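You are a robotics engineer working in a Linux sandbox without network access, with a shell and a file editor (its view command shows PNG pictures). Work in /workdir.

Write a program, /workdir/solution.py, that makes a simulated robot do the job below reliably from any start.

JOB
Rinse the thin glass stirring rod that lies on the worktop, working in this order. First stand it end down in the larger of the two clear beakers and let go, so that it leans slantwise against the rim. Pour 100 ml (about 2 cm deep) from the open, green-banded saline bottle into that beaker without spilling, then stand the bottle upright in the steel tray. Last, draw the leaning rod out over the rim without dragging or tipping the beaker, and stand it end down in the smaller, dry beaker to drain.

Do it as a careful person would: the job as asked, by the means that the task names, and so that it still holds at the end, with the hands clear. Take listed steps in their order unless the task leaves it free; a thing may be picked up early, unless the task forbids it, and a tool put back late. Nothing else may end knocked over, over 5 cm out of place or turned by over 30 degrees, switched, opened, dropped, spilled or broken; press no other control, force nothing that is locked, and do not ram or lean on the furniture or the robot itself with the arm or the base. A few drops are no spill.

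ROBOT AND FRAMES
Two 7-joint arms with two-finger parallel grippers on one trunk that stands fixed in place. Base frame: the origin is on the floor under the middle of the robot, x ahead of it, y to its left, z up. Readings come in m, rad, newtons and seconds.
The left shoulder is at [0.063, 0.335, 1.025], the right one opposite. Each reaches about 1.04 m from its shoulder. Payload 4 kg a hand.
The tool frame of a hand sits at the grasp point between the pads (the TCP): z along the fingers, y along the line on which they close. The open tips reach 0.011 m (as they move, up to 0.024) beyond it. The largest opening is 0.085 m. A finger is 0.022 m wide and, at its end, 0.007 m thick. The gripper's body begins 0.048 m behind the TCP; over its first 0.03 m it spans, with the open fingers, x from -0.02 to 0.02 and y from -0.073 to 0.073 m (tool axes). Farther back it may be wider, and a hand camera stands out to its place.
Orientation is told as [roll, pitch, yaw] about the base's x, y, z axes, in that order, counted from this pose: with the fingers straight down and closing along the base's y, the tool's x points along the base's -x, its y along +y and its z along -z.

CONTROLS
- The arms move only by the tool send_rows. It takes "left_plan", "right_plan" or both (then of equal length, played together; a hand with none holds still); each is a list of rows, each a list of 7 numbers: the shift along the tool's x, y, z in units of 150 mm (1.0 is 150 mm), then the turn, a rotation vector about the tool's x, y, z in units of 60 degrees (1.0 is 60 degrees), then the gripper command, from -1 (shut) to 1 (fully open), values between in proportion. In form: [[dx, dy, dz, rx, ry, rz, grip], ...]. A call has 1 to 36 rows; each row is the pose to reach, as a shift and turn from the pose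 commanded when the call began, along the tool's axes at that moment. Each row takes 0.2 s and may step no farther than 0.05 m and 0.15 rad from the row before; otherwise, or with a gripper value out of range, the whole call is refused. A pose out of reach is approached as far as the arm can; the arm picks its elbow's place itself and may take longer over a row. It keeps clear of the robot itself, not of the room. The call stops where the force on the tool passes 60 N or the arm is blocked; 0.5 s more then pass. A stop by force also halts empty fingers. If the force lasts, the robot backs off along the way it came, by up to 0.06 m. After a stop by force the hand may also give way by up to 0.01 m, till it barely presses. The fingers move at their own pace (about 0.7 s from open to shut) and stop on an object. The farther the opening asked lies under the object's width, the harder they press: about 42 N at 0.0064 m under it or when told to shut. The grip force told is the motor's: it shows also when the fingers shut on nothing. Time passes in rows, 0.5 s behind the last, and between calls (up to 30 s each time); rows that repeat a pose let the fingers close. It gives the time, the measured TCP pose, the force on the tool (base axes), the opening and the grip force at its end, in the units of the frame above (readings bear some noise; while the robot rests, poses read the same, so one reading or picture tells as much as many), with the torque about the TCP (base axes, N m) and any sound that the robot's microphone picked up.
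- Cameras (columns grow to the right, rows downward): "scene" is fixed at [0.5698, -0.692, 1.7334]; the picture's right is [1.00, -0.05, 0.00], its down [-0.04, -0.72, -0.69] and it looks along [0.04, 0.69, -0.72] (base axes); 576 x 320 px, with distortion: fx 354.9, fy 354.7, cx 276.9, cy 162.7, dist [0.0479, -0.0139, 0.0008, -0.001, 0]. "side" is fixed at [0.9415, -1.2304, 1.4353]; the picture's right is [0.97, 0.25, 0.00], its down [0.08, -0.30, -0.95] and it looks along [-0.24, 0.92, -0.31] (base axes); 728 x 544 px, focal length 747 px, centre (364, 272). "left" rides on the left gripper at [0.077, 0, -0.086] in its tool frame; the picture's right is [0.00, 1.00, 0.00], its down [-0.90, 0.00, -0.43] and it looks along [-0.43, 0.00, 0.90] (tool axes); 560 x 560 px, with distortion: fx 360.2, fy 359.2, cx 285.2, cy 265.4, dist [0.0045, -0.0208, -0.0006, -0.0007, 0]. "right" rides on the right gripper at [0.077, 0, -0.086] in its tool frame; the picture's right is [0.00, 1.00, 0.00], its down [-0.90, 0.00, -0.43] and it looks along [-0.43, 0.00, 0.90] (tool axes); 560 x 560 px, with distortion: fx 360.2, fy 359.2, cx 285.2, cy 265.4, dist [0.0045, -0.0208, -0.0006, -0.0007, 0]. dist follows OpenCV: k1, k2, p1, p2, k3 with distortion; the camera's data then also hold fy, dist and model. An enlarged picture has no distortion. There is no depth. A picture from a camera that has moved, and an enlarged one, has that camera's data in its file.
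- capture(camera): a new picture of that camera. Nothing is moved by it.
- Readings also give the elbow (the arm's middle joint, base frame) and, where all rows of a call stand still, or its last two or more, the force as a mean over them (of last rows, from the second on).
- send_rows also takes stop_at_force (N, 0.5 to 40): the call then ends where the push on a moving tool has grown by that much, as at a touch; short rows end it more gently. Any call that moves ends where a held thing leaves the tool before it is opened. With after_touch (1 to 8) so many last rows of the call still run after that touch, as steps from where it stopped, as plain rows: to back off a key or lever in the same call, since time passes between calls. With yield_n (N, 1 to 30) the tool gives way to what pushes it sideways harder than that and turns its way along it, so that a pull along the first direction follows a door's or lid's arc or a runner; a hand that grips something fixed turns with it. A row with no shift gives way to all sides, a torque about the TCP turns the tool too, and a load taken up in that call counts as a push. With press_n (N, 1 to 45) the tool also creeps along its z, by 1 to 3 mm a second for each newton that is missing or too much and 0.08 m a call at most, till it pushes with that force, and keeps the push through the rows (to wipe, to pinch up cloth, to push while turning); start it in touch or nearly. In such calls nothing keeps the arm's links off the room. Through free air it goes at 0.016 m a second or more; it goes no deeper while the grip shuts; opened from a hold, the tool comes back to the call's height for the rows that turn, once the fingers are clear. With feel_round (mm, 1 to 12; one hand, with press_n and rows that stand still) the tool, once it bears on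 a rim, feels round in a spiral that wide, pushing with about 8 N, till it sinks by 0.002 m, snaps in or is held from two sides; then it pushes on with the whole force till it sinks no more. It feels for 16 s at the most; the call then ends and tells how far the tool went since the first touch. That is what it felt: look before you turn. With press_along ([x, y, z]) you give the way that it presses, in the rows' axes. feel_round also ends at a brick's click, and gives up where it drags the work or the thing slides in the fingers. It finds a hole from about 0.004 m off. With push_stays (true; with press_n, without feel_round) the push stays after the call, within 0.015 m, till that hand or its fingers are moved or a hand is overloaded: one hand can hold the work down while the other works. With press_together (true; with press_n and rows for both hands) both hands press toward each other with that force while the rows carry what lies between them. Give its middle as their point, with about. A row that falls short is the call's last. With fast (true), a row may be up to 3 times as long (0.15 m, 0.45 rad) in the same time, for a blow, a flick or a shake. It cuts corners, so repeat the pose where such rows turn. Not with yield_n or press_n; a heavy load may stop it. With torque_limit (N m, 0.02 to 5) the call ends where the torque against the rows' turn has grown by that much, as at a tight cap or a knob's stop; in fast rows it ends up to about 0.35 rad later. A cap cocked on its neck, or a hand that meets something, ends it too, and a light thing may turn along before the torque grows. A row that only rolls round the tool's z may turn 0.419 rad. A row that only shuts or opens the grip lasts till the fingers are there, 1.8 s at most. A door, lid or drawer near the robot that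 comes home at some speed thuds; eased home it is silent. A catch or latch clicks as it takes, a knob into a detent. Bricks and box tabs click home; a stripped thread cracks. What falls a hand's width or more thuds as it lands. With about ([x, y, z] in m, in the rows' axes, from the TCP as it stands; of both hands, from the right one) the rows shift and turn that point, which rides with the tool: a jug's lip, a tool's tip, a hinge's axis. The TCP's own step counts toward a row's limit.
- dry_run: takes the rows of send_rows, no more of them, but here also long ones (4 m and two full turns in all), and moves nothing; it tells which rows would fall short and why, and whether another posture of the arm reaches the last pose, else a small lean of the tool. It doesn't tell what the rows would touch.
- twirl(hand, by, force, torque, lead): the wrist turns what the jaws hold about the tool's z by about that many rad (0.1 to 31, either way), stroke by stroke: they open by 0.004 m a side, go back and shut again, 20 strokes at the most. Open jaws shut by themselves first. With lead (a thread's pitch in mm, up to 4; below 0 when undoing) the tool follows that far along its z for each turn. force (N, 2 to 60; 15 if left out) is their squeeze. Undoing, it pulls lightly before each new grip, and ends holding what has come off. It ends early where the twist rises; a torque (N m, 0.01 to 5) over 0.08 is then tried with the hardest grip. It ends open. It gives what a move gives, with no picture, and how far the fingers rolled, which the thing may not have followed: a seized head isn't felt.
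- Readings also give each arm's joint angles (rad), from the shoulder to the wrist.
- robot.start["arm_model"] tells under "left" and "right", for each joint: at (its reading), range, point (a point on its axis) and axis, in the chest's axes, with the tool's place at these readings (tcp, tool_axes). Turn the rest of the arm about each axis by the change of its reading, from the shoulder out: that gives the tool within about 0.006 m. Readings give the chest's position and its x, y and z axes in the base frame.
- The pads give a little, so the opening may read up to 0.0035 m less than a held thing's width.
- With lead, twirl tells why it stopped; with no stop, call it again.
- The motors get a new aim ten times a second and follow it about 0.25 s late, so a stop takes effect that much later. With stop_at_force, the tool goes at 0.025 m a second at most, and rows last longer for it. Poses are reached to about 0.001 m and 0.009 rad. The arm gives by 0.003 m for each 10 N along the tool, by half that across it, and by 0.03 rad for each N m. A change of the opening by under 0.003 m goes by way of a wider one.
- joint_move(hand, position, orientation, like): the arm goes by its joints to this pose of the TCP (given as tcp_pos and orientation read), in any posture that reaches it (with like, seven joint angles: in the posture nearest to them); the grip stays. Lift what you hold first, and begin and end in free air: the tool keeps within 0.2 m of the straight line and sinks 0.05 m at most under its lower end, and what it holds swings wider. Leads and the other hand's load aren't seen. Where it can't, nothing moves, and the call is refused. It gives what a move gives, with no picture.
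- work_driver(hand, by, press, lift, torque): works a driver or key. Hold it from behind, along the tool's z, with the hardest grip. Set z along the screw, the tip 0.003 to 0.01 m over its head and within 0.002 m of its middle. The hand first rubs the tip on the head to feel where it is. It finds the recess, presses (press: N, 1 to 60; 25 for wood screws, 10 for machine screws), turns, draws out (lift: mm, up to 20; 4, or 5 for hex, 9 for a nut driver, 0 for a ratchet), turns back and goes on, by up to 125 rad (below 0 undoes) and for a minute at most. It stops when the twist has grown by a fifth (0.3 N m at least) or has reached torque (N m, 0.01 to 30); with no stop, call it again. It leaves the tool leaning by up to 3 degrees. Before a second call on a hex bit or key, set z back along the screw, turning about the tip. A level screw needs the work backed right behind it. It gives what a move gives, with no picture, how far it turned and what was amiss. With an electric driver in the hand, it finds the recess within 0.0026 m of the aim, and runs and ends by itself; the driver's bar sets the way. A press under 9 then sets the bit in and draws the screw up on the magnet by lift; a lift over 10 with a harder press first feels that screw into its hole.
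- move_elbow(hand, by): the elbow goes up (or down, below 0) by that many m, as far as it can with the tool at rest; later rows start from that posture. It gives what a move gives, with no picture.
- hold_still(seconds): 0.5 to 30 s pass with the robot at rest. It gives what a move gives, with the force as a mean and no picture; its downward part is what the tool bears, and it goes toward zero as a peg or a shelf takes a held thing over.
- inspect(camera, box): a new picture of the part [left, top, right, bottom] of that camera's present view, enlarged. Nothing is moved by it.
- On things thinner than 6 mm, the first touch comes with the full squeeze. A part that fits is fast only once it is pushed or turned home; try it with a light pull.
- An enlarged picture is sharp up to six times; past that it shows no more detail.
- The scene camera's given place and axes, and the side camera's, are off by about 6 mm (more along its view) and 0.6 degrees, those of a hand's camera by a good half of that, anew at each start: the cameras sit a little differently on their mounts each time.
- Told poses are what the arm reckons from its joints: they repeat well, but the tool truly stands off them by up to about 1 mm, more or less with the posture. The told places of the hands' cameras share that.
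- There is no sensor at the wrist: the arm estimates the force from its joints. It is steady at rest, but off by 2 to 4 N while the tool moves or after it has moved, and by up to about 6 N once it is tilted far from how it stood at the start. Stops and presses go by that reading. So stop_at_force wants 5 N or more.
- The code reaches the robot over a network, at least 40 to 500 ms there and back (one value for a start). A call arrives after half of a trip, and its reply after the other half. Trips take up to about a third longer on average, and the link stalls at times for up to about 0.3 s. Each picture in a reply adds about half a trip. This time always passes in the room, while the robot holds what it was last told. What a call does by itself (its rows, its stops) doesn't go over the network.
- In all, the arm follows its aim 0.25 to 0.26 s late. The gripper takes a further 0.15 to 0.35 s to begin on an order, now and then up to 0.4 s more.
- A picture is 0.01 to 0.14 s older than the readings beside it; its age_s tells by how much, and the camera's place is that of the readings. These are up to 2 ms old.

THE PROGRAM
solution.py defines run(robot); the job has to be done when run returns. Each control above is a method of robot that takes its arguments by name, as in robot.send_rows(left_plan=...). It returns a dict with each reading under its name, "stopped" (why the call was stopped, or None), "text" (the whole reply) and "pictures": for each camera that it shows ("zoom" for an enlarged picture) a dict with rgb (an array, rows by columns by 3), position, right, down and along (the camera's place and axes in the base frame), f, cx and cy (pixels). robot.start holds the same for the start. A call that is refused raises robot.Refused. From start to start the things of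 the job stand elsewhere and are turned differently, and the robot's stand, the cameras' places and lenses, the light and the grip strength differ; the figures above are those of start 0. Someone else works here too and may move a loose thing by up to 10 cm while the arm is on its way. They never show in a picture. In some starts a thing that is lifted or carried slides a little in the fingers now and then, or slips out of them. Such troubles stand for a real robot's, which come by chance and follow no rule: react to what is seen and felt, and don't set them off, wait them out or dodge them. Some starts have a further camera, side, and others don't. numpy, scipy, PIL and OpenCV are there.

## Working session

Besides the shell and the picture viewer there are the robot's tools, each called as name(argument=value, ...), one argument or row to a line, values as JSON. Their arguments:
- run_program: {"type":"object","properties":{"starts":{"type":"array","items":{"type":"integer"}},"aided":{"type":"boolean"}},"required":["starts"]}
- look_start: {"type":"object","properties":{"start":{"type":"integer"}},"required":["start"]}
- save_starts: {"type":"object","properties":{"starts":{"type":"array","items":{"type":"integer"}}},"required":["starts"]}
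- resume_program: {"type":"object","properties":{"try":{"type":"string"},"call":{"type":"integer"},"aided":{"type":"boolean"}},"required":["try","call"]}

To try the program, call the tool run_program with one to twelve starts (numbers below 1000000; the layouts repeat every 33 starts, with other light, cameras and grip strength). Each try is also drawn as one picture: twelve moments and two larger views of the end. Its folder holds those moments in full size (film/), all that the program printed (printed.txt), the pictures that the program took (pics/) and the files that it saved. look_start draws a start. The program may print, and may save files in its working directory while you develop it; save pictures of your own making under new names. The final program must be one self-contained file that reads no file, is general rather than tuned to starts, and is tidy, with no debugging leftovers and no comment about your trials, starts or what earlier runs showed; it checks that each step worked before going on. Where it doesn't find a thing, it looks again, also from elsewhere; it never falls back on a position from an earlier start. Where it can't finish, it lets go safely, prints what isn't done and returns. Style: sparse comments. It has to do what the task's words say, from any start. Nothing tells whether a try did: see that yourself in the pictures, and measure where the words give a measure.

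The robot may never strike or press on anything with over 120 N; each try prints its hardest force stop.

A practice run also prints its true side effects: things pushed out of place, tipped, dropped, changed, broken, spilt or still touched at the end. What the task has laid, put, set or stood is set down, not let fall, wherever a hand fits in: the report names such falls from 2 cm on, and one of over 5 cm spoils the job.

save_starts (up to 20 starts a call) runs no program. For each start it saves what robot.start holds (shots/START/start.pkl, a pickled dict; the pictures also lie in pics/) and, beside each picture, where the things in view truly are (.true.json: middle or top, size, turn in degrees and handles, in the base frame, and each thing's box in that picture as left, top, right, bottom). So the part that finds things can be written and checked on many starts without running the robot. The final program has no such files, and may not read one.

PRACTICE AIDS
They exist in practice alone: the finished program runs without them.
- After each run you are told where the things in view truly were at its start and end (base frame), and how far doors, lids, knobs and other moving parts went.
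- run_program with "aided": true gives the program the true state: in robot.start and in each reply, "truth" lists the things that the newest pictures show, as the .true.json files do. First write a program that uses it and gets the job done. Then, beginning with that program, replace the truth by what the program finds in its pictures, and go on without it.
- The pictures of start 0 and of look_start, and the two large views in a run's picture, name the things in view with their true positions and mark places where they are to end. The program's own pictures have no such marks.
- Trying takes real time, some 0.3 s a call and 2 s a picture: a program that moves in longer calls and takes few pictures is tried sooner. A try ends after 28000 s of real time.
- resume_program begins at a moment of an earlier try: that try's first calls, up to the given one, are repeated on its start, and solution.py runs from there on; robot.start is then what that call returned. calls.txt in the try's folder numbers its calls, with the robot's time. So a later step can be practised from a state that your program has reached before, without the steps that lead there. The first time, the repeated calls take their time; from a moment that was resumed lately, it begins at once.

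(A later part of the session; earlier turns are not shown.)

View /workdir/v/sc0.png

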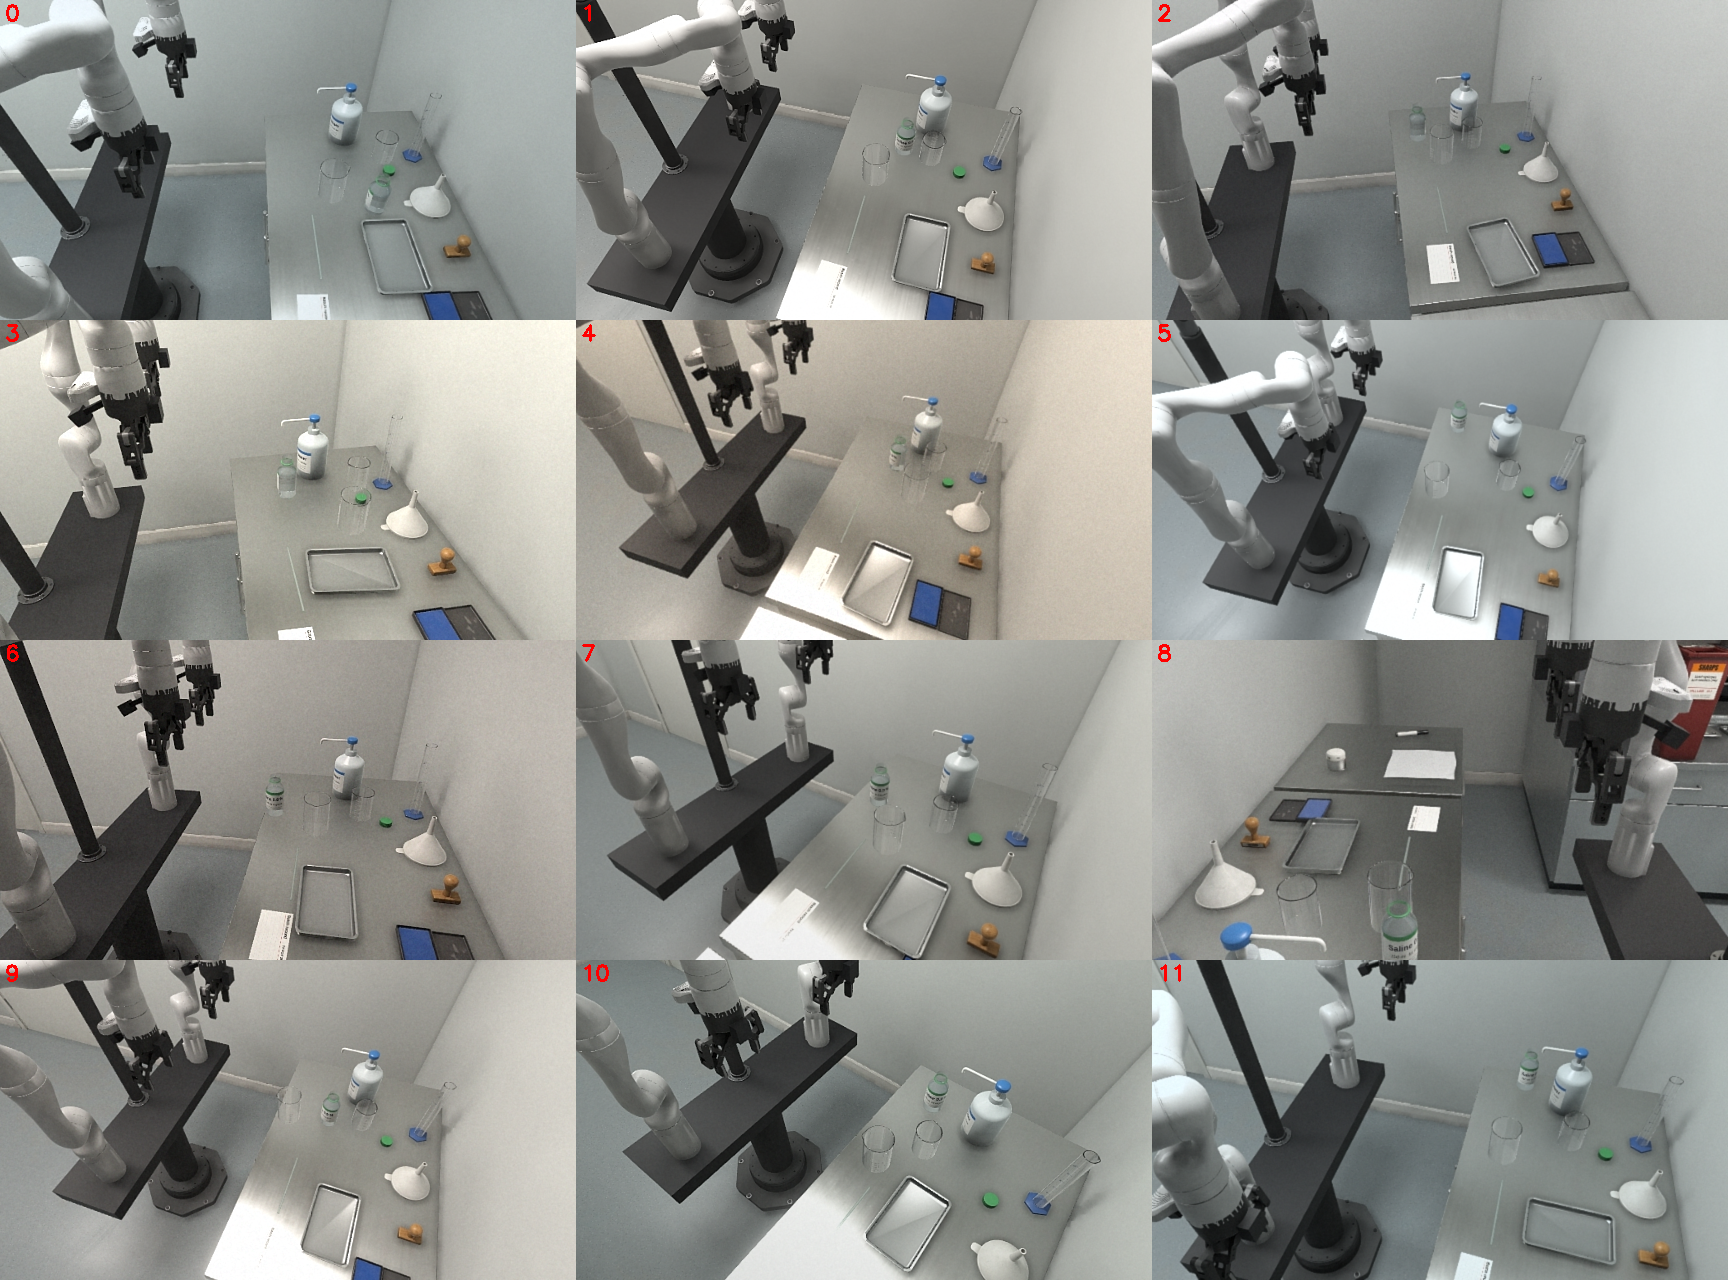

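View /workdir/v/sc1.png

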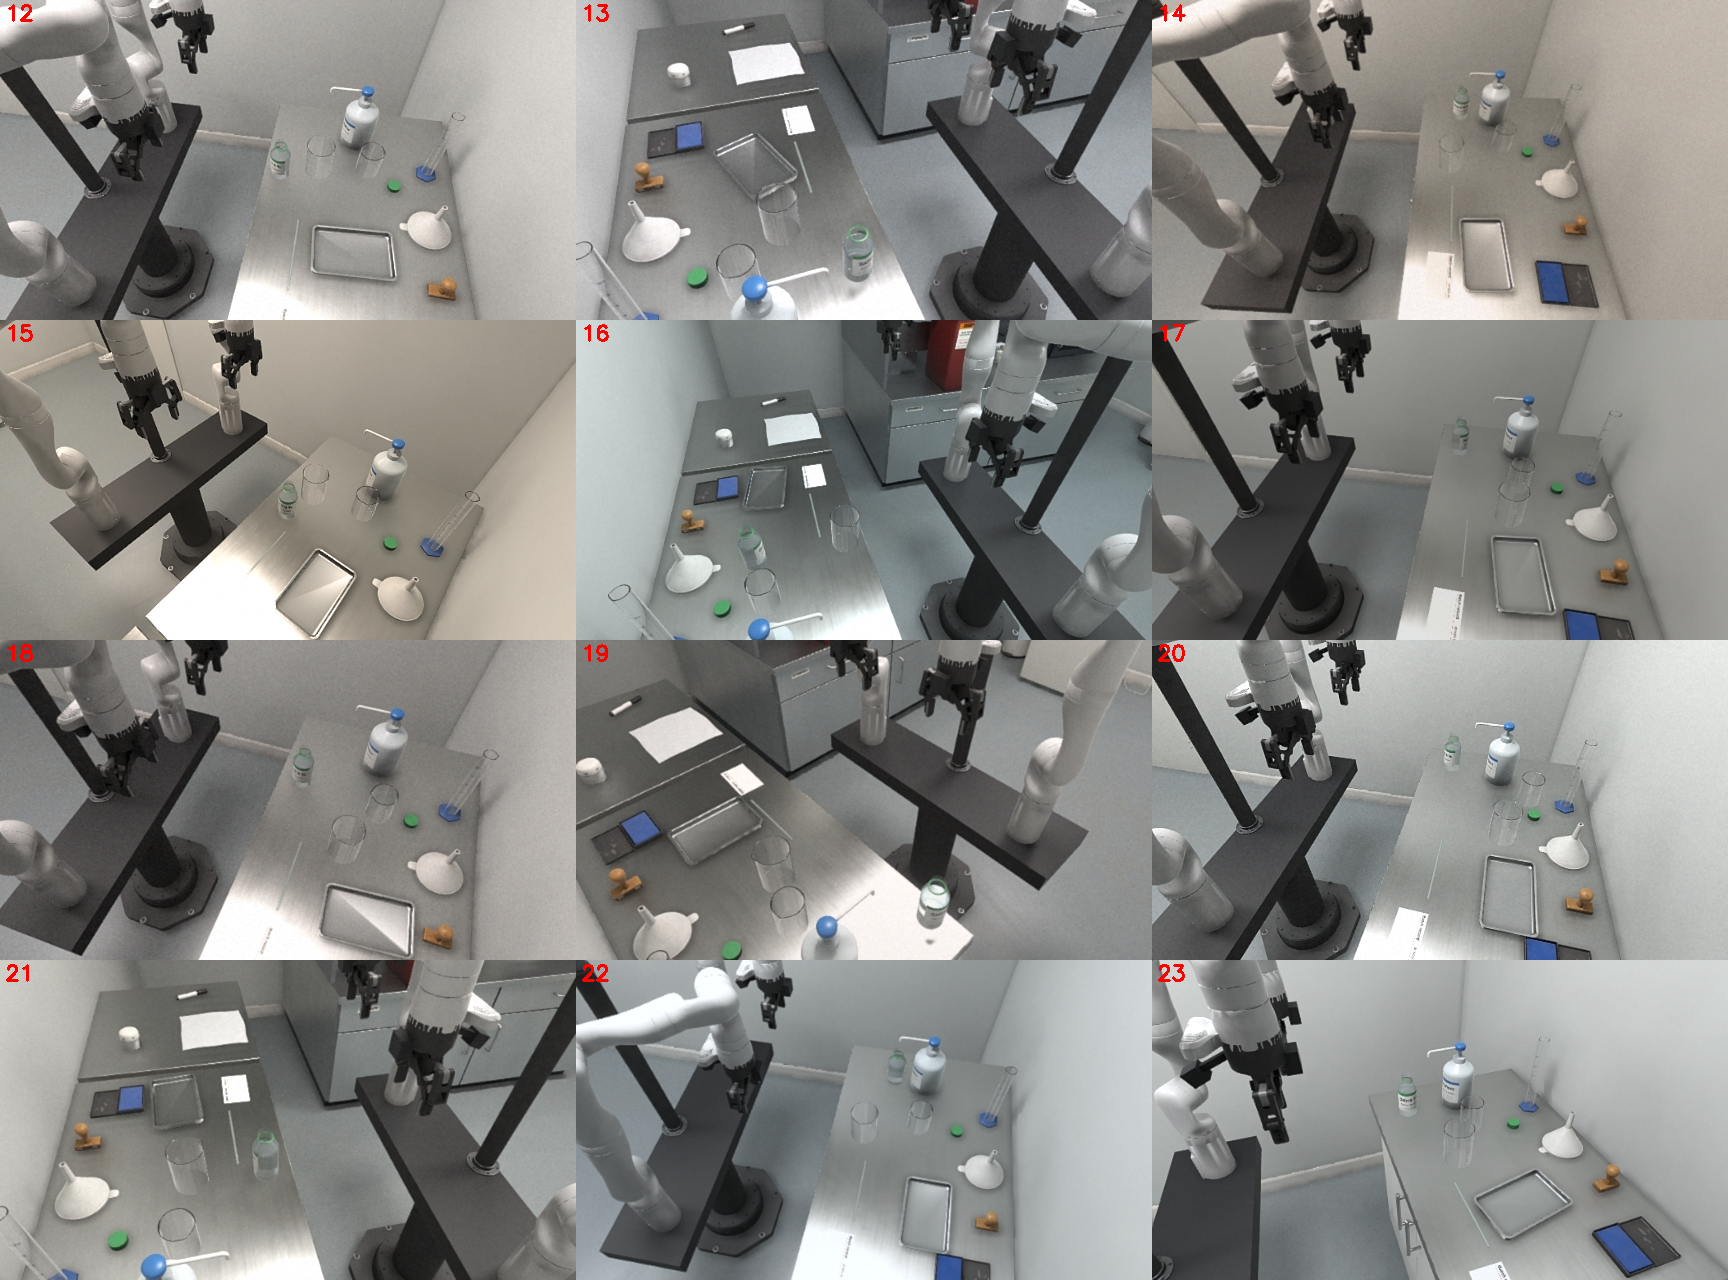

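View /workdir/v/sc2.png

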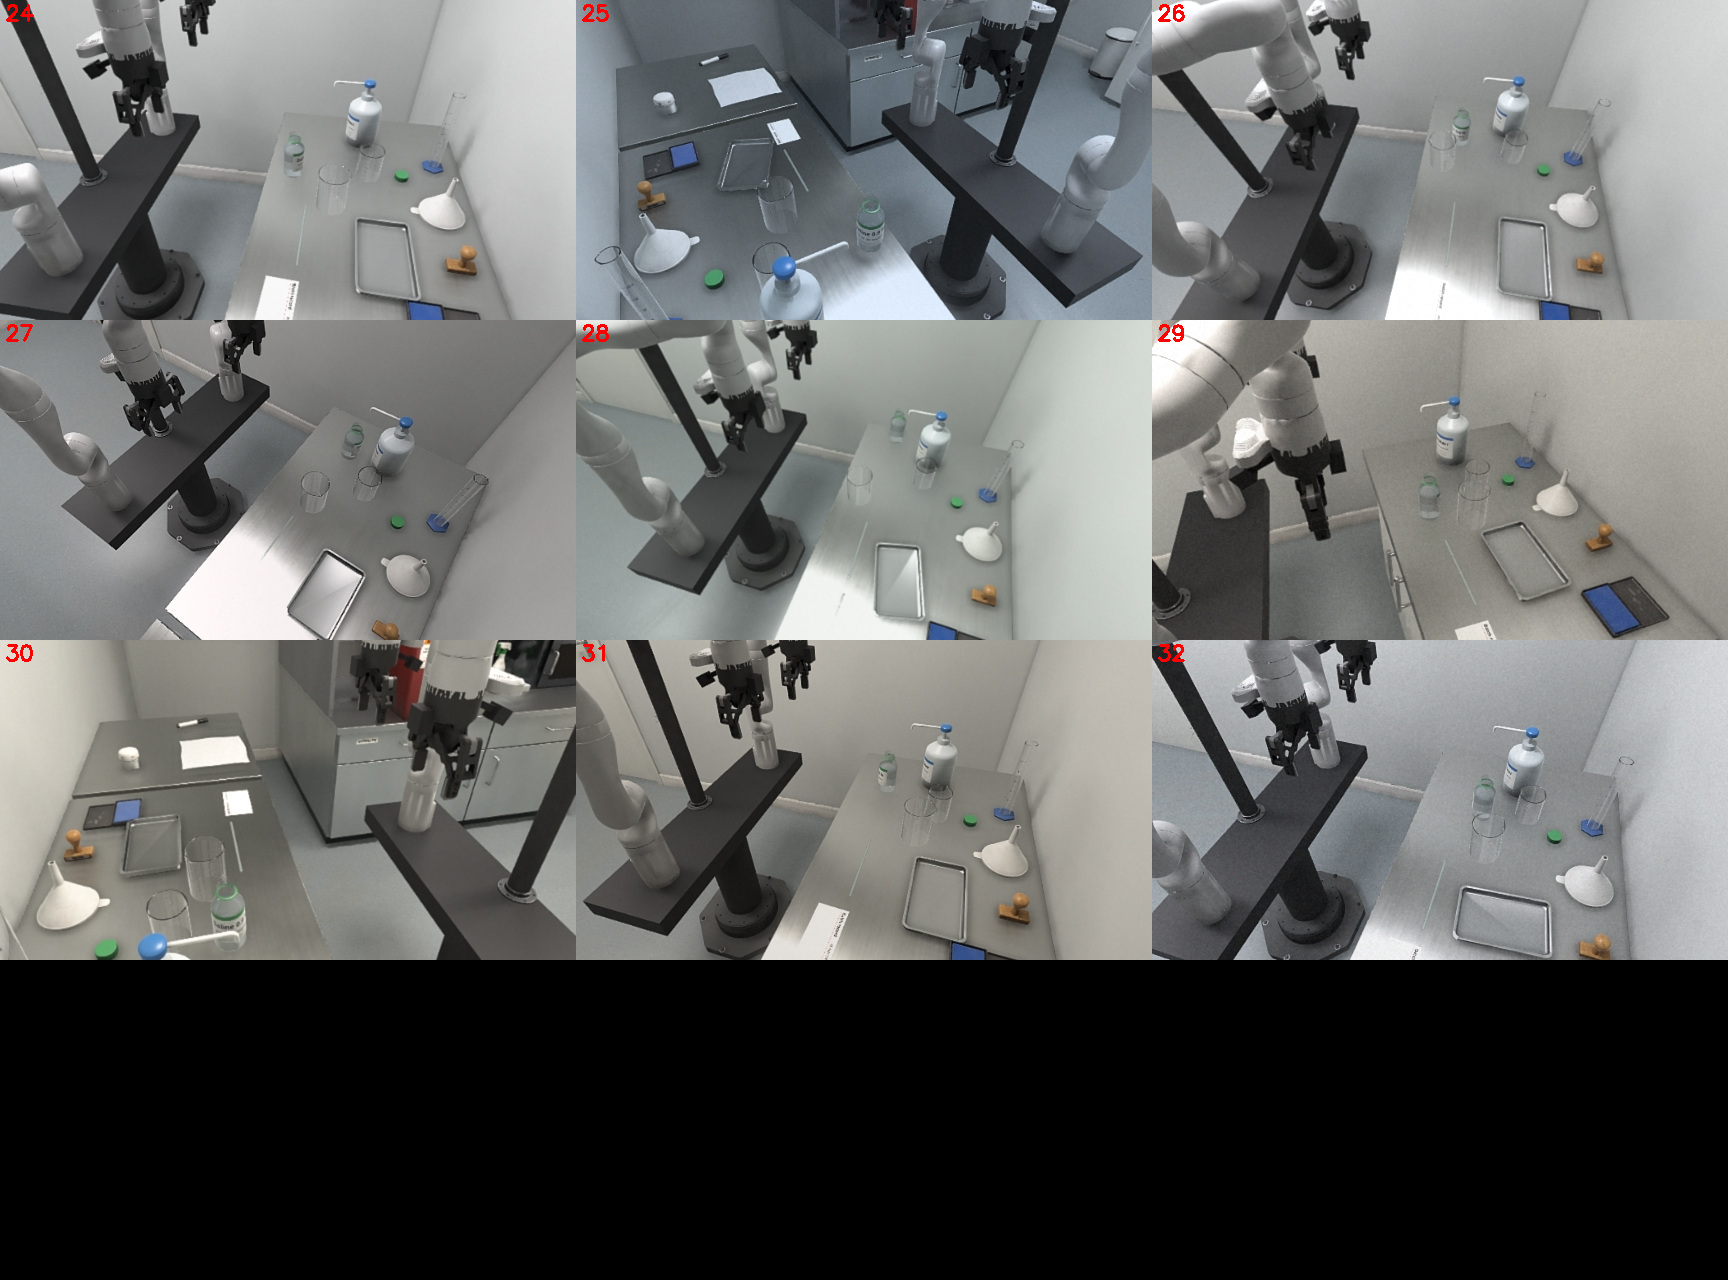

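```bash
cd /workdir; python3 -c "
import pickle, numpy as np, cv2
ims=[]
for s in range(33):
    d=pickle.load(open(f'shots/{s}/start.pkl','rb'))['pictures']
    print(s,d['side']['position'],d['side']['along'],d['side']['f'],d['side']['rgb'].shape, d['left']['f'],d['left']['cx'],d['left']['cy'],d['left']['dist'])
    im=cv2.resize(d['side']['rgb'],(546,408),interpolation=cv2.INTER_AREA)[:,:,::-1].copy()
    cv2.putText(im,str(s),(5,20),0,0.7,(0,0,255),2)
    ims.append(im)
ims+= [ims[0]*0]*3
for k in range(4):
    cv2.imwrite(f'v/sd{k}.png',np.vstack([np.hstack(ims[k*9+r*3:k*9+r*3+3]) for r in range(3)]))
"
```

```text
0 [ 0.9415 -1.2304  1.4353] [-0.2397  0.9191 -0.3127] 747.3 (544, 728, 3) 360.2 285.2 265.4 [ 0.0045 -0.0208 -0.0006 -0.0007  0.    ]
1 [ 0.8034 -1.1291  1.4504] [-0.154   0.9278 -0.3399] 747.3 (544, 728, 3) 360.2 285.2 265.4 [ 0.0045 -0.0208 -0.0006 -0.0007  0.    ]
2 [0.5008 0.7544 1.4189] [ 0.2013 -0.8856 -0.4186] 688.2 (544, 728, 3) 360.2 285.2 265.4 [ 0.0045 -0.0208 -0.0006 -0.0007  0.    ]
3 [0.1309 0.5886 1.3553] [ 0.6142 -0.7363 -0.284 ] 715.7 (544, 728, 3) 360.2 285.2 265.4 [ 0.0045 -0.0208 -0.0006 -0.0007  0.    ]
4 [ 0.0409 -0.8147  1.264 ] [ 0.6195  0.7537 -0.2195] 743.5 (544, 728, 3) 360.2 285.2 265.4 [ 0.0045 -0.0208 -0.0006 -0.0007  0.    ]
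5 [ 0.7633 -0.8846  1.2798] [-0.2092  0.9273 -0.3103] 553.5 (544, 728, 3) 360.2 285.2 265.4 [ 0.0045 -0.0208 -0.0006 -0.0007  0.    ]
6 [0.4267 0.778  1.2564] [ 0.2063 -0.962  -0.1791] 706.7 (544, 728, 3) 360.2 285.2 265.4 [ 0.0045 -0.0208 -0.0006 -0.0007  0.    ]
7 [ 0.1353 -0.6803  1.3901] [ 0.5568  0.7453 -0.3668] 681.2 (544, 728, 3) 360.2 285.2 265.4 [ 0.0045 -0.0208 -0.0006 -0.0007  0.    ]
8 [ 0.5782 -0.7909  1.3953] [ 0.0289  0.9103 -0.4129] 589.3 (544, 728, 3) 360.2 285.2 265.4 [ 0.0045 -0.0208 -0.0006 -0.0007  0.    ]
9 [0.6399 0.6908 1.3509] [-0.0262 -0.9473 -0.3192] 687.9 (544, 728, 3) 360.2 285.2 265.4 [ 0.0045 -0.0208 -0.0006 -0.0007  0.    ]
10 [ 0.9505 -1.08    1.4893] [-0.3376  0.8592 -0.3845] 747.3 (544, 728, 3) 360.2 285.2 265.4 [ 0.0045 -0.0208 -0.0006 -0.0007  0.    ]
11 [ 0.9976 -1.7522  1.6393] [-0.2544  0.9144 -0.3149] 747.3 (544, 728, 3) 360.2 285.2 265.4 [ 0.0045 -0.0208 -0.0006 -0.0007  0.    ]
12 [ 0.7289 -1.189   1.3765] [-0.1092  0.9586 -0.2631] 747.3 (544, 728, 3) 360.2 285.2 265.4 [ 0.0045 -0.0208 -0.0006 -0.0007  0.    ]
13 [ 0.6491 -0.8112  1.3971] [-0.05    0.9092 -0.4133] 590.7 (544, 728, 3) 360.2 285.2 265.4 [ 0.0045 -0.0208 -0.0006 -0.0007  0.    ]
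14 [ 0.054  -0.7219  1.2475] [ 0.6274  0.7478 -0.2171] 677.3 (544, 728, 3) 360.2 285.2 265.4 [ 0.0045 -0.0208 -0.0006 -0.0007  0.    ]
15 [0.7101 0.7574 1.3509] [-0.1787 -0.9256 -0.3338] 670.2 (544, 728, 3) 360.2 285.2 265.4 [ 0.0045 -0.0208 -0.0006 -0.0007  0.    ]
16 [ 0.9047 -1.4137  1.4664] [-0.2878  0.907  -0.3074] 747.3 (544, 728, 3) 360.2 285.2 265.4 [ 0.0045 -0.0208 -0.0006 -0.0007  0.    ]
17 [0.7405 0.7934 1.4218] [-0.1716 -0.8963 -0.409 ] 682.6 (544, 728, 3) 360.2 285.2 265.4 [ 0.0045 -0.0208 -0.0006 -0.0007  0.    ]
18 [-0.015  -0.9798  1.3427] [ 0.5234  0.8229 -0.2214] 747.3 (544, 728, 3) 360.2 285.2 265.4 [ 0.0045 -0.0208 -0.0006 -0.0007  0.    ]
19 [ 0.6122 -0.7714  1.2925] [-0.0065  0.951  -0.3091] 569.5 (544, 728, 3) 360.2 285.2 265.4 [ 0.0045 -0.0208 -0.0006 -0.0007  0.    ]
20 [ 0.2026 -1.015   1.5175] [ 0.3424  0.8606 -0.377 ] 747.3 (544, 728, 3) 360.2 285.2 265.4 [ 0.0045 -0.0208 -0.0006 -0.0007  0.    ]
21 [0.1144 0.5455 1.4252] [ 0.5995 -0.7121 -0.3654] 710.9 (544, 728, 3) 360.2 285.2 265.4 [ 0.0045 -0.0208 -0.0006 -0.0007  0.    ]
22 [0.0821 0.6109 1.3518] [ 0.6289 -0.7212 -0.2904] 747.3 (544, 728, 3) 360.2 285.2 265.4 [ 0.0045 -0.0208 -0.0006 -0.0007  0.    ]
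23 [ 0.9657 -0.7587  1.2515] [-0.4116  0.8766 -0.2494] 583.4 (544, 728, 3) 360.2 285.2 265.4 [ 0.0045 -0.0208 -0.0006 -0.0007  0.    ]
24 [ 0.1515 -1.1292  1.5326] [ 0.411   0.8315 -0.3737] 747.3 (544, 728, 3) 360.2 285.2 265.4 [ 0.0045 -0.0208 -0.0006 -0.0007  0.    ]
25 [ 0.1476 -0.7538  1.2603] [ 0.4854  0.8426 -0.2332] 677.9 (544, 728, 3) 360.2 285.2 265.4 [ 0.0045 -0.0208 -0.0006 -0.0007  0.    ]
26 [0.9662 0.7092 1.3856] [-0.4351 -0.8122 -0.3886] 644.1 (544, 728, 3) 360.2 285.2 265.4 [ 0.0045 -0.0208 -0.0006 -0.0007  0.    ]
27 [0.1121 0.5899 1.4246] [ 0.5677 -0.7285 -0.3833] 747.3 (544, 728, 3) 360.2 285.2 265.4 [ 0.0045 -0.0208 -0.0006 -0.0007  0.    ]
28 [-0.0015 -0.6683  1.265 ] [ 0.6879  0.6928 -0.2163] 703.4 (544, 728, 3) 360.2 285.2 265.4 [ 0.0045 -0.0208 -0.0006 -0.0007  0.    ]
29 [ 0.0906 -1.1238  1.3049] [ 0.4499  0.8713 -0.1958] 747.3 (544, 728, 3) 360.2 285.2 265.4 [ 0.0045 -0.0208 -0.0006 -0.0007  0.    ]
30 [ 0.7057 -0.8572  1.3758] [-0.1318  0.9075 -0.3988] 581.5 (544, 728, 3) 360.2 285.2 265.4 [ 0.0045 -0.0208 -0.0006 -0.0007  0.    ]
31 [ 0.0043 -0.6378  1.2626] [ 0.7241  0.6548 -0.2167] 717.8 (544, 728, 3) 360.2 285.2 265.4 [ 0.0045 -0.0208 -0.0006 -0.0007  0.    ]
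32 [ 0.1541 -0.6971  1.2776] [ 0.5717  0.7818 -0.2491] 667.5 (544, 728, 3) 360.2 285.2 265.4 [ 0.0045 -0.0208 -0.0006 -0.0007  0.    ]
```

View /workdir/v/sd0.png

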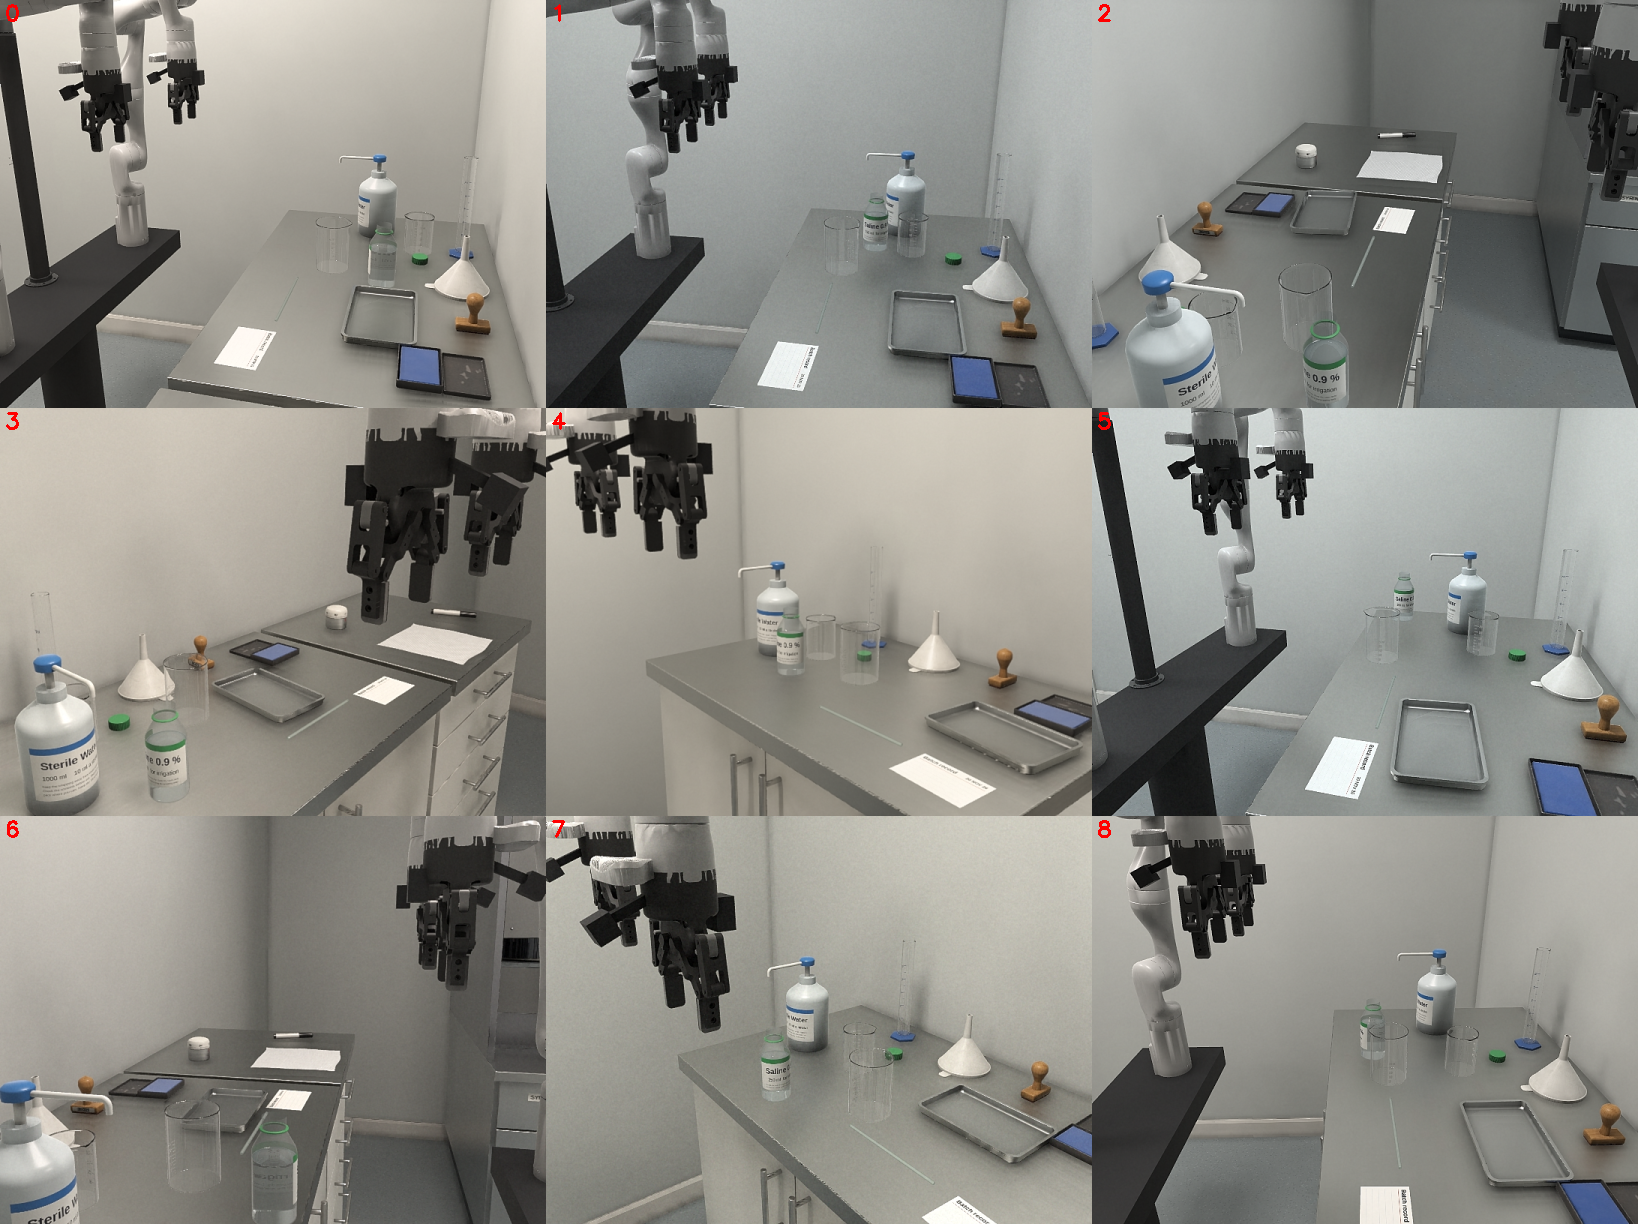

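```bash
cd /workdir; cat > solution.py <<'E'
import numpy as np, pickle, time
from scipy.spatial.transform import Rotation as Rot
R0=np.diag([-1.,1,-1])
def frame(az,el,roll=0):
    az,el,roll=np.radians([az,el,roll])
    z=np.array([np.cos(az)*np.cos(el),np.sin(az)*np.cos(el),-np.sin(el)])
    y=np.array([np.sin(az),-np.cos(az),0]); x=np.cross(y,z)
    return np.c_[x,y,z]@Rot.from_rotvec([0,0,roll]).as_matrix()
def run(robot):
    S={'r':robot.start}
    log=[]
    def note(r,tag):
        log.append((tag,r)); print('##',tag,list(r.keys()),list(r['pictures'].keys())); print(r['text']); 
        if 'right_tcp_pos' in r: S['r']=r
        return r
    def pose(h):
        r=S['r']; return np.array(r[h+'_tcp_pos']),Rot.from_euler('xyz',r[h+'_orientation']).as_matrix()@R0
    def go(h,p,R,g=1):
        p0,Ra=pose(h)
        d=Ra.T@(np.array(p)-p0); w=Rot.from_matrix(Ra.T@R).as_rotvec()
        n=int(max(np.linalg.norm(d)/0.04,np.linalg.norm(w)/0.13))+1
        rows=[[*(d*k/n/0.15),*(w*k/n/np.radians(60)),g] for k in range(1,n+1)]
        rows=[[float(x) for x in r] for r in rows]
        note(robot.dry_run(**{h+'_plan':rows}),'dry')
        note(robot.send_rows(**{h+'_plan':rows}),'go')
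    def jm(h,p,R):
        note(robot.joint_move(hand=h,position=list(p),orientation=[float(x) for x in Rot.from_matrix(R@R0).as_euler('xyz')]),'jm')
    print(robot.start['truth'])
    note(robot.inspect(camera='side',box=[460,285,580,395]),'insp')
    note(robot.inspect(camera='side',box=[390,275,510,380]),'insp')
    note(robot.inspect(camera='side',box=[60,20,290,215]),'insp')
    jm('right',[0.45,-0.2,1.2],frame(0,35))
    note(robot.capture(camera='right'),'cap')
    jm('left',[0.45,0.2,1.2],frame(0,35))
    note(robot.capture(camera='left'),'cap')
    note(robot.capture(camera='side'),'cap')
    go('right',[0.65,-0.15,1.2],frame(10,50))
    note(robot.capture(camera='right'),'cap')
    go('right',[0.68,-0.2,1.0],frame(10,70))
    note(robot.capture(camera='right'),'cap')
    go('right',[0.45,-0.25,1.2],frame(0,35))
    go('left',[0.7,0.05,1.2],frame(-20,55))
    note(robot.capture(camera='left'),'cap')
    go('left',[0.5,0.15,1.2],frame(-20,20))
    go('left',[0.62,0.10,0.97],frame(-25,0))
    note(robot.capture(camera='left'),'cap')
    note(robot.capture(camera='side'),'cap')
    note(robot.capture(camera='scene'),'cap')
    t=time.time(); a=np.random.rand(1000,1000); b=a@a; print('mm',time.time()-t)
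    pickle.dump(log,open('log.pkl','wb'))
E
```

```text
(no output)
```

run_program(
  starts=[0],
  aided=true,
)

```text
start 0: the program ran to its end; ended at 38 s after 26 calls; force stops 0; side effects: none; picture: runs/003_start0/film.png
truly, at the start (base frame, m): glass stirring rod middle [0.7, -0.18, 0.873], turned 180.0 degrees; waste beaker middle [0.769, 0.0, 0.927], turned -178.0 degrees; saline bottle middle [0.888, -0.064, 0.941], turned -154.0 degrees; spare steel tray top [0.9, -0.222, 0.873], turned -90.0 degrees; lab beaker middle [0.962, 0.148, 0.917], turned 2.0 degrees
truly, at the end (base frame, m): glass stirring rod middle [0.7, -0.18, 0.873], turned 180.0 degrees; waste beaker middle [0.769, 0.0, 0.927], turned -178.0 degrees; saline bottle middle [0.888, -0.064, 0.941], turned -154.0 degrees; spare steel tray top [0.9, -0.222, 0.873], turned -90.0 degrees; lab beaker middle [0.962, 0.148, 0.917], turned 2.0 degrees; water dispenser bottle middle [0.85, 0.26, 0.958], turned 180.0 degrees; water dispenser pump middle [0.837, 0.26, 1.075], slid to -0.0 (shut 0.0, open 0.024); bottle cap middle [0.97, 0.08, 0.878], turned 180.0 degrees; batch card middle [0.67, -0.38, 0.87], turned -92.0 degrees; spare steel tray middle [0.9, -0.222, 0.879], turned -90.0 degrees
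truly, parts that move: water dispenser pump slides from 0 (shut) to 24 (open) mm: -0 at the start, -0 to -0 on the way, -0 at the end
ght_grasp_force', 'right_joint angles', 'right_elbow', "left joints allow a turn about the tool's z of", 'chest position', 'chest axes', 'truth', 'pictures'] []
clock: 32.9
left_tcp_pos: [0.5001, 0.1511, 1.1983]
left_orientation: [0.002, 1.225, 2.787]
left_force: [-1.4, 2.6, -0.2]
left_moment: [0.11, 0.08, -0.4]
left_grip_width: 0.0851
left_grasp_force: 0.2
left_joint angles: [-0.581, -0.34, -0.689, 2.225, -1.829, 0.34, 1.726]
left_elbow: [-0.064, 0.256, 1.4201]
right_tcp_pos: [0.4492, -0.2484, 1.2008]
right_orientation: [-0.005, 0.963, 3.133]
right_force: [0.4, -0.9, -2.7]
right_moment: [-0.23, -0.22, 0.25]
right_grip_width: 0.0851
right_grasp_force: 0.0
right_joint angles: [-0.883, -0.618, -0.602, 2.054, -0.775, 0.73, 0.541]
right_elbow: [-0.1021, -0.144, 1.366]
left joints allow a turn about the tool's z of: [1.396, -5.934]
chest position: [0.0, -0.0001, 1.0249]
chest axes: [[1.0, 0.0, 0.0001], [0.0, 1.0, 0.0], [-0.0001, 0.0, 1.0]]
## dry ['stopped', 'text', 'every row is in reach', 'truth', 'pictures'] []
every row is in reach
## go ['stopped', 'text', 'clock', 'left_tcp_pos', 'left_orientation', 'left_force', 'left_moment', 'left_grip_width', 'left_grasp_force', 'left_joint angles', 'left_elbow', 'right_tcp_pos', 'right_orientation', 'right_force', 'right_moment', 'right_grip_width', 'right_grasp_force', 'right_joint angles', 'right_elbow', "left joints allow a turn about the tool's z of", 'chest position', 'chest axes', 'truth', 'pictures'] []
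clock: 36.7
left_tcp_pos: [0.6203, 0.0988, 0.9716]
left_orientation: [2.171, 1.571, -1.408]
left_force: [-1.4, 3.6, 1.6]
left_moment: [0.34, 0.49, -0.55]
left_grip_width: 0.0851
left_grasp_force: 0.1
left_joint angles: [-2.475, -0.979, -2.602, 2.332, -3.058, 1.707, 2.709]
left_elbow: [0.3249, 0.0989, 1.257]
right_tcp_pos: [0.4494, -0.2484, 1.2007]
right_orientation: [-0.005, 0.963, 3.133]
right_force: [0.8, 0.4, -2.9]
right_moment: [-0.32, -0.16, 0.06]
right_grip_width: 0.0851
right_grasp_force: 0.0
right_joint angles: [-0.883, -0.616, -0.602, 2.054, -0.775, 0.73, 0.541]
right_elbow: [-0.1021, -0.144, 1.366]
left joints allow a turn about the tool's z of: [0.349, -6.109]
chest position: [0.0001, -0.0001, 1.0249]
chest axes: [[1.0, 0.0, 0.0], [0.0, 1.0, 0.0], [0.0, 0.0, 1.0]]
## cap ['stopped', 'text', 'taken', 'truth', 'pictures'] ['left']
taken
## cap ['stopped', 'text', 'taken', 'truth', 'pictures'] ['side']
taken
## cap ['stopped', 'text', 'taken', 'truth', 'pictures'] ['scene']
taken
mm 0.08867740631103516
```

```bash
cd /workdir; ls -R runs/003_start0; cat runs/003_start0/calls.txt; grep -E "##|clock|joint angles|reach" runs/003_start0/printed.txt | head -80; head -c 2500 runs/003_start0/printed.txt
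```

```text
runs/003_start0:
calls.txt
film
film.png
log.pkl
pics
printed.txt
solution.py

runs/003_start0/film:
00_0s.png
01_9s.png
02_9s.png
03_16s.png
04_22s.png
05_22s.png
06_29s.png
07_29s.png
08_37s.png
09_38s.png
10_38s.png
11_38s.png

runs/003_start0/pics:
000_left.json
000_left.png
000_right.json
000_right.png
000_scene.json
000_scene.png
000_side.json
000_side.png
001_zoom.json
001_zoom.png
002_zoom.json
002_zoom.png
003_zoom.json
003_zoom.png
006_right.json
006_right.png
009_left.json
009_left.png
010_side.json
010_side.png
013_right.json
013_right.png
017_right.json
017_right.png
023_left.json
023_left.png
029_left.json
029_left.png
030_side.json
030_side.png
031_scene.json
031_scene.png
1 0.2 s inspect
2 0.6 s inspect
3 1.0 s inspect
4 8.7 s joint_move
5 9.0 s capture
6 16.4 s joint_move
7 16.6 s capture
8 17.0 s capture
9 17.4 s dry_run
10 19.6 s send_rows
11 19.9 s capture
12 20.3 s dry_run
13 22.3 s send_rows
14 22.5 s capture
15 22.9 s dry_run
16 26.3 s send_rows
17 26.6 s dry_run
18 29.0 s send_rows
19 29.3 s capture
20 29.7 s dry_run
21 32.9 s send_rows
22 33.1 s dry_run
23 36.7 s send_rows
24 37.0 s capture
25 37.4 s capture
26 37.8 s capture
## insp ['stopped', 'text', '4.95 times; it has an f, cx and cy of its own', 'truth', 'pictures'] ['zoom']
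## insp ['stopped', 'text', '5.18 times; it has an f, cx and cy of its own', 'truth', 'pictures'] ['zoom']
## insp ['stopped', 'text', '2.79 times; it has an f, cx and cy of its own', 'truth', 'pictures'] ['zoom']
## jm ['stopped', 'text', 'clock', 'left_tcp_pos', 'left_orientation', 'left_force', 'left_moment', 'left_grip_width', 'left_grasp_force', 'left_joint angles', 'left_elbow', 'right_tcp_pos', 'right_orientation', 'right_force', 'right_moment', 'right_grip_width', 'right_grasp_force', 'right_joint angles', 'right_elbow', 'chest position', 'chest axes', 'truth', 'pictures'] []
clock: 8.7
left_joint angles: [0.515, 0.11, -0.091, 1.264, 0.01, 1.772, 2.539]
right_joint angles: [-0.888, -0.658, -0.726, 2.007, -0.721, 0.728, 0.368]
## cap ['stopped', 'text', 'taken', 'truth', 'pictures'] ['right']
## jm ['stopped', 'text', 'clock', 'left_tcp_pos', 'left_orientation', 'left_force', 'left_moment', 'left_grip_width', 'left_grasp_force', 'left_joint angles', 'left_elbow', 'right_tcp_pos', 'right_orientation', 'right_force', 'right_moment', 'right_grip_width', 'right_grasp_force', 'right_joint angles', 'right_elbow', 'chest position', 'chest axes', 'truth', 'pictures'] []
clock: 16.4
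left_joint angles: [-0.892, -0.656, -0.73, 2.002, -0.714, 0.733, 0.363]
right_joint angles: [-0.888, -0.658, -0.726, 2.007, -0.721, 0.728, 0.367]
## cap ['stopped', 'text', 'taken', 'truth', 'pictures'] ['left']
## cap ['stopped', 'text', 'taken', 'truth', 'pictures'] ['side']
## dry ['stopped', 'text', 'every row is in reach', 'truth', 'pictures'] []
every row is in reach
## go ['stopped', 'text', 'clock', 'left_tcp_pos', 'left_orientation', 'left_force', 'left_moment', 'left_grip_width', 'left_grasp_force', 'left_joint angles', 'left_elbow', 'right_tcp_pos', 'right_orientation', 'right_force', 'right_moment', 'right_grip_width', 'right_grasp_force', 'right_joint angles', 'right_elbow', "right joints allow a turn about the tool's z of", 'chest position', 'chest axes', 'truth', 'pictures'] []
clock: 19.6
left_joint angles: [-0.89, -0.656, -0.728, 2.002, -0.714, 0.731, 0.363]
right_joint angles: [-2.051, -0.525, -1.742, 1.274, -0.777, 1.089, 0.394]
## cap ['stopped', 'text', 'taken', 'truth', 'pictures'] ['right']
## dry ['stopped', 'text', 'every row is in reach', 'truth', 'pictures'] []
every row is in reach
## go ['stopped', 'text', 'clock', 'left_tcp_pos', 'left_orientation', 'left_force', 'left_moment', 'left_grip_width', 'left_grasp_force', 'left_joint angles', 'left_elbow', 'right_tcp_pos', 'right_orientation', 'right_force', 'right_moment', 'right_grip_width', 'right_grasp_force', 'right_joint angles', 'right_elbow', "right joints allow a turn about the tool's z of", 'chest position', 'chest axes', 'truth', 'pictures'] []
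clock: 22.3
left_joint angles: [-0.89, -0.656, -0.73, 2.002, -0.714, 0.731, 0.363]
right_joint angles: [-2.419, -0.799, -1.976, 1.264, -0.909, 1.215, 0.572]
## cap ['stopped', 'text', 'taken', 'truth', 'pictures'] ['right']
## dry ['stopped', 'text', 'every row is in reach', 'truth', 'pictures'] []
every row is in reach
## go ['stopped', 'text', 'clock', 'left_tcp_pos', 'left_orientation', 'left_force', 'left_moment', 'left_grip_width', 'left_grasp_force', 'left_joint angles', 'left_elbow', 'right_tcp_pos', 'right_orientation', 'right_force', 'right_moment', 'right_grip_width', 'right_grasp_force', 'right_joint angles', 'right_elbow', "right joints allow a turn about the tool's z of", 'chest position', 'chest axes', 'truth', 'pictures'] []
clock: 26.3
left_joint angles: [-0.89, -0.656, -0.73, 2.002, -0.714, 0.731, 0.363]
right_joint angles: [-0.883, -0.616, -0.602, 2.054, -0.775, 0.728, 0.543]
## dry ['stopped', 'text', 'every row is in reach', 'truth', 'pictures'] []
every row is in reach
## go ['stopped', 'text', 'clock', 'left_tcp_pos', 'left_orientation', 'left_force', 'left_moment', 'left_grip_width', 'left_grasp_force', 'left_joint angles', 'left_elbow', 'right_tcp_pos', 'right_orientation', 'right_force', 'right_moment', 'right_grip_width', 'right_grasp_force', 'right_joint angles', 'right_elbow', "left joints allow a turn about the tool's z of", 'chest position', 'chest axes', 'truth', 'pictures'] []
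clock: 29.0
left_joint angles: [-2.33, -0.698, -1.955, 0.796, -0.878, 1.36, 0.304]
right_joint angles: [-0.883, -0.618, -0.602, 2.054, -0.775, 0.73, 0.543]
## cap ['stopped', 'text', 'taken', 'truth', 'pictures'] ['left']
## dry ['stopped', 'text', 'every row is in reach', 'truth', 'pictures'] []
every row is in reach
## go ['stopped', 'text', 'clock', 'left_tcp_pos', 'left_orientation', 'left_force', 'left_moment', 'left_grip_width', 'left_grasp_force', 'left_joint angles', 'left_elbow', 'right_tcp_pos', 'right_orientation', 'right_force', 'right_moment', 'right_grip_width', 'right_grasp_force', 'right_joint angles', 'right_elbow', "left joints allow a turn about the tool's z of", 'chest position', 'chest axes', 'truth', 'pictures'] []
clock: 32.9
left_joint angles: [-0.581, -0.34, -0.689, 2.225, -1.829, 0.34, 1.726]
right_joint angles: [-0.883, -0.618, -0.602, 2.054, -0.775, 0.73, 0.541]
## dry ['stopped', 'text', 'every row is in reach', 'truth', 'pictures'] []
every row is in reach
## go ['stopped', 'text', 'clock', 'left_tcp_pos', 'left_orientation', 'left_force', 'left_moment', 'left_grip_width', 'left_grasp_force', 'left_joint angles', 'left_elbow', 'right_tcp_pos', 'right_orientation', 'right_force', 'right_moment', 'right_grip_width', 'right_grasp_force', 'right_joint angles', 'right_elbow', "left joints allow a turn about the tool's z of", 'chest position', 'chest axes', 'truth', 'pictures'] []
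clock: 36.7
left_joint angles: [-2.475, -0.979, -2.602, 2.332, -3.058, 1.707, 2.709]
right_joint angles: [-0.883, -0.616, -0.602, 2.054, -0.775, 0.73, 0.541]
## cap ['stopped', 'text', 'taken', 'truth', 'pictures'] ['left']
## cap ['stopped', 'text', 'taken', 'truth', 'pictures'] ['side']
## cap ['stopped', 'text', 'taken', 'truth', 'pictures'] ['scene']
[{'name': 'glass stirring rod', 'centre': [0.7, -0.18, 0.873], 'size': [0.006, 0.006, 0.2], 'yaw': 180.0, 'tilt': 90, 'foot_top_z': [0.87, 0.876]}, {'name': 'waste beaker', 'centre': [0.769, 0.0, 0.927], 'size': [0.087, 0.083, 0.115], 'yaw': -178.0, 'tilt': 0, 'foot_top_z': [0.87, 0.985]}, {'name': 'saline bottle', 'centre': [0.888, -0.064, 0.941], 'size': [0.06, 0.06, 0.143], 'yaw': -154.0, 'tilt': 0, 'foot_top_z': [0.87, 1.013]}, {'name': 'spare steel tray', 'top': [0.9, -0.222, 0.873], 'size': [0.198, 0.118], 'yaw': -90.0}, {'name': 'lab beaker', 'centre': [0.962, 0.148, 0.917], 'size': [0.075, 0.071, 0.095], 'yaw': 2.0, 'tilt': 0, 'foot_top_z': [0.87, 0.965]}]
## insp ['stopped', 'text', '4.95 times; it has an f, cx and cy of its own', 'truth', 'pictures'] ['zoom']
4.95 times; it has an f, cx and cy of its own
## insp ['stopped', 'text', '5.18 times; it has an f, cx and cy of its own', 'truth', 'pictures'] ['zoom']
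5.18 times; it has an f, cx and cy of its own
## insp ['stopped', 'text', '2.79 times; it has an f, cx and cy of its own', 'truth', 'pictures'] ['zoom']
2.79 times; it has an f, cx and cy of its own
## jm ['stopped', 'text', 'clock', 'left_tcp_pos', 'left_orientation', 'left_force', 'left_moment', 'left_grip_width', 'left_grasp_force', 'left_joint angles', 'left_elbow', 'right_tcp_pos', 'right_orientation', 'right_force', 'right_moment', 'right_grip_width', 'right_grasp_force', 'right_joint angles', 'right_elbow', 'chest position', 'chest axes', 'truth', 'pictures'] []
clock: 8.7
left_tcp_pos: [0.3517, 0.1324, 1.1953]
left_orientation: [0.002, 0.002, 0.0]
left_force: [0.3, 0.8, 1.1]
left_moment: [-0.11, 0.04, 0.06]
left_grip_width: 0.0851
left_grasp_force: 0.0
left_joint angles: [0.515, 0.11, -0.091, 1.264, 0.01, 1.772, 2.539]
left_elbow: [0.102, 0.3122, 1.4429]
right_tcp_pos: [0.4496, -0.2006, 1.2003]
right_orientation: [-0.003, 0.96, 3.139]
right_force: [-1.7, 2.5, -1.3]
right_moment: [-0.45, -0.3, -0.08]
right_grip_width: 0.0851
right_grasp_force: 0.0
right_joint angles: [-0.888, -0.658, -0.726, 2.007, -0.721, 0.728, 0.368]
right_elbow: [-0.1101, -0.1318, 1.3552]
chest position: [0.0001, -0.0001, 1.0249]
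chest axes: [[1.0, 0.0, 0.0], [0.0, 1.0, 0.0], [0.0, 0.0, 1.0]]
## cap ['stopped', 'text', 'taken', 'truth', 'pictures'] ['right']
taken
## jm ['stopped', 'text', 'clock', 'left_tcp_pos', 'left_orientation', 'left_force', 'left_moment', 'left_grip_width', 'left_grasp_force', 'left_joint angles', 'left_elbow', 'right_tcp_pos', 'right_orien
```

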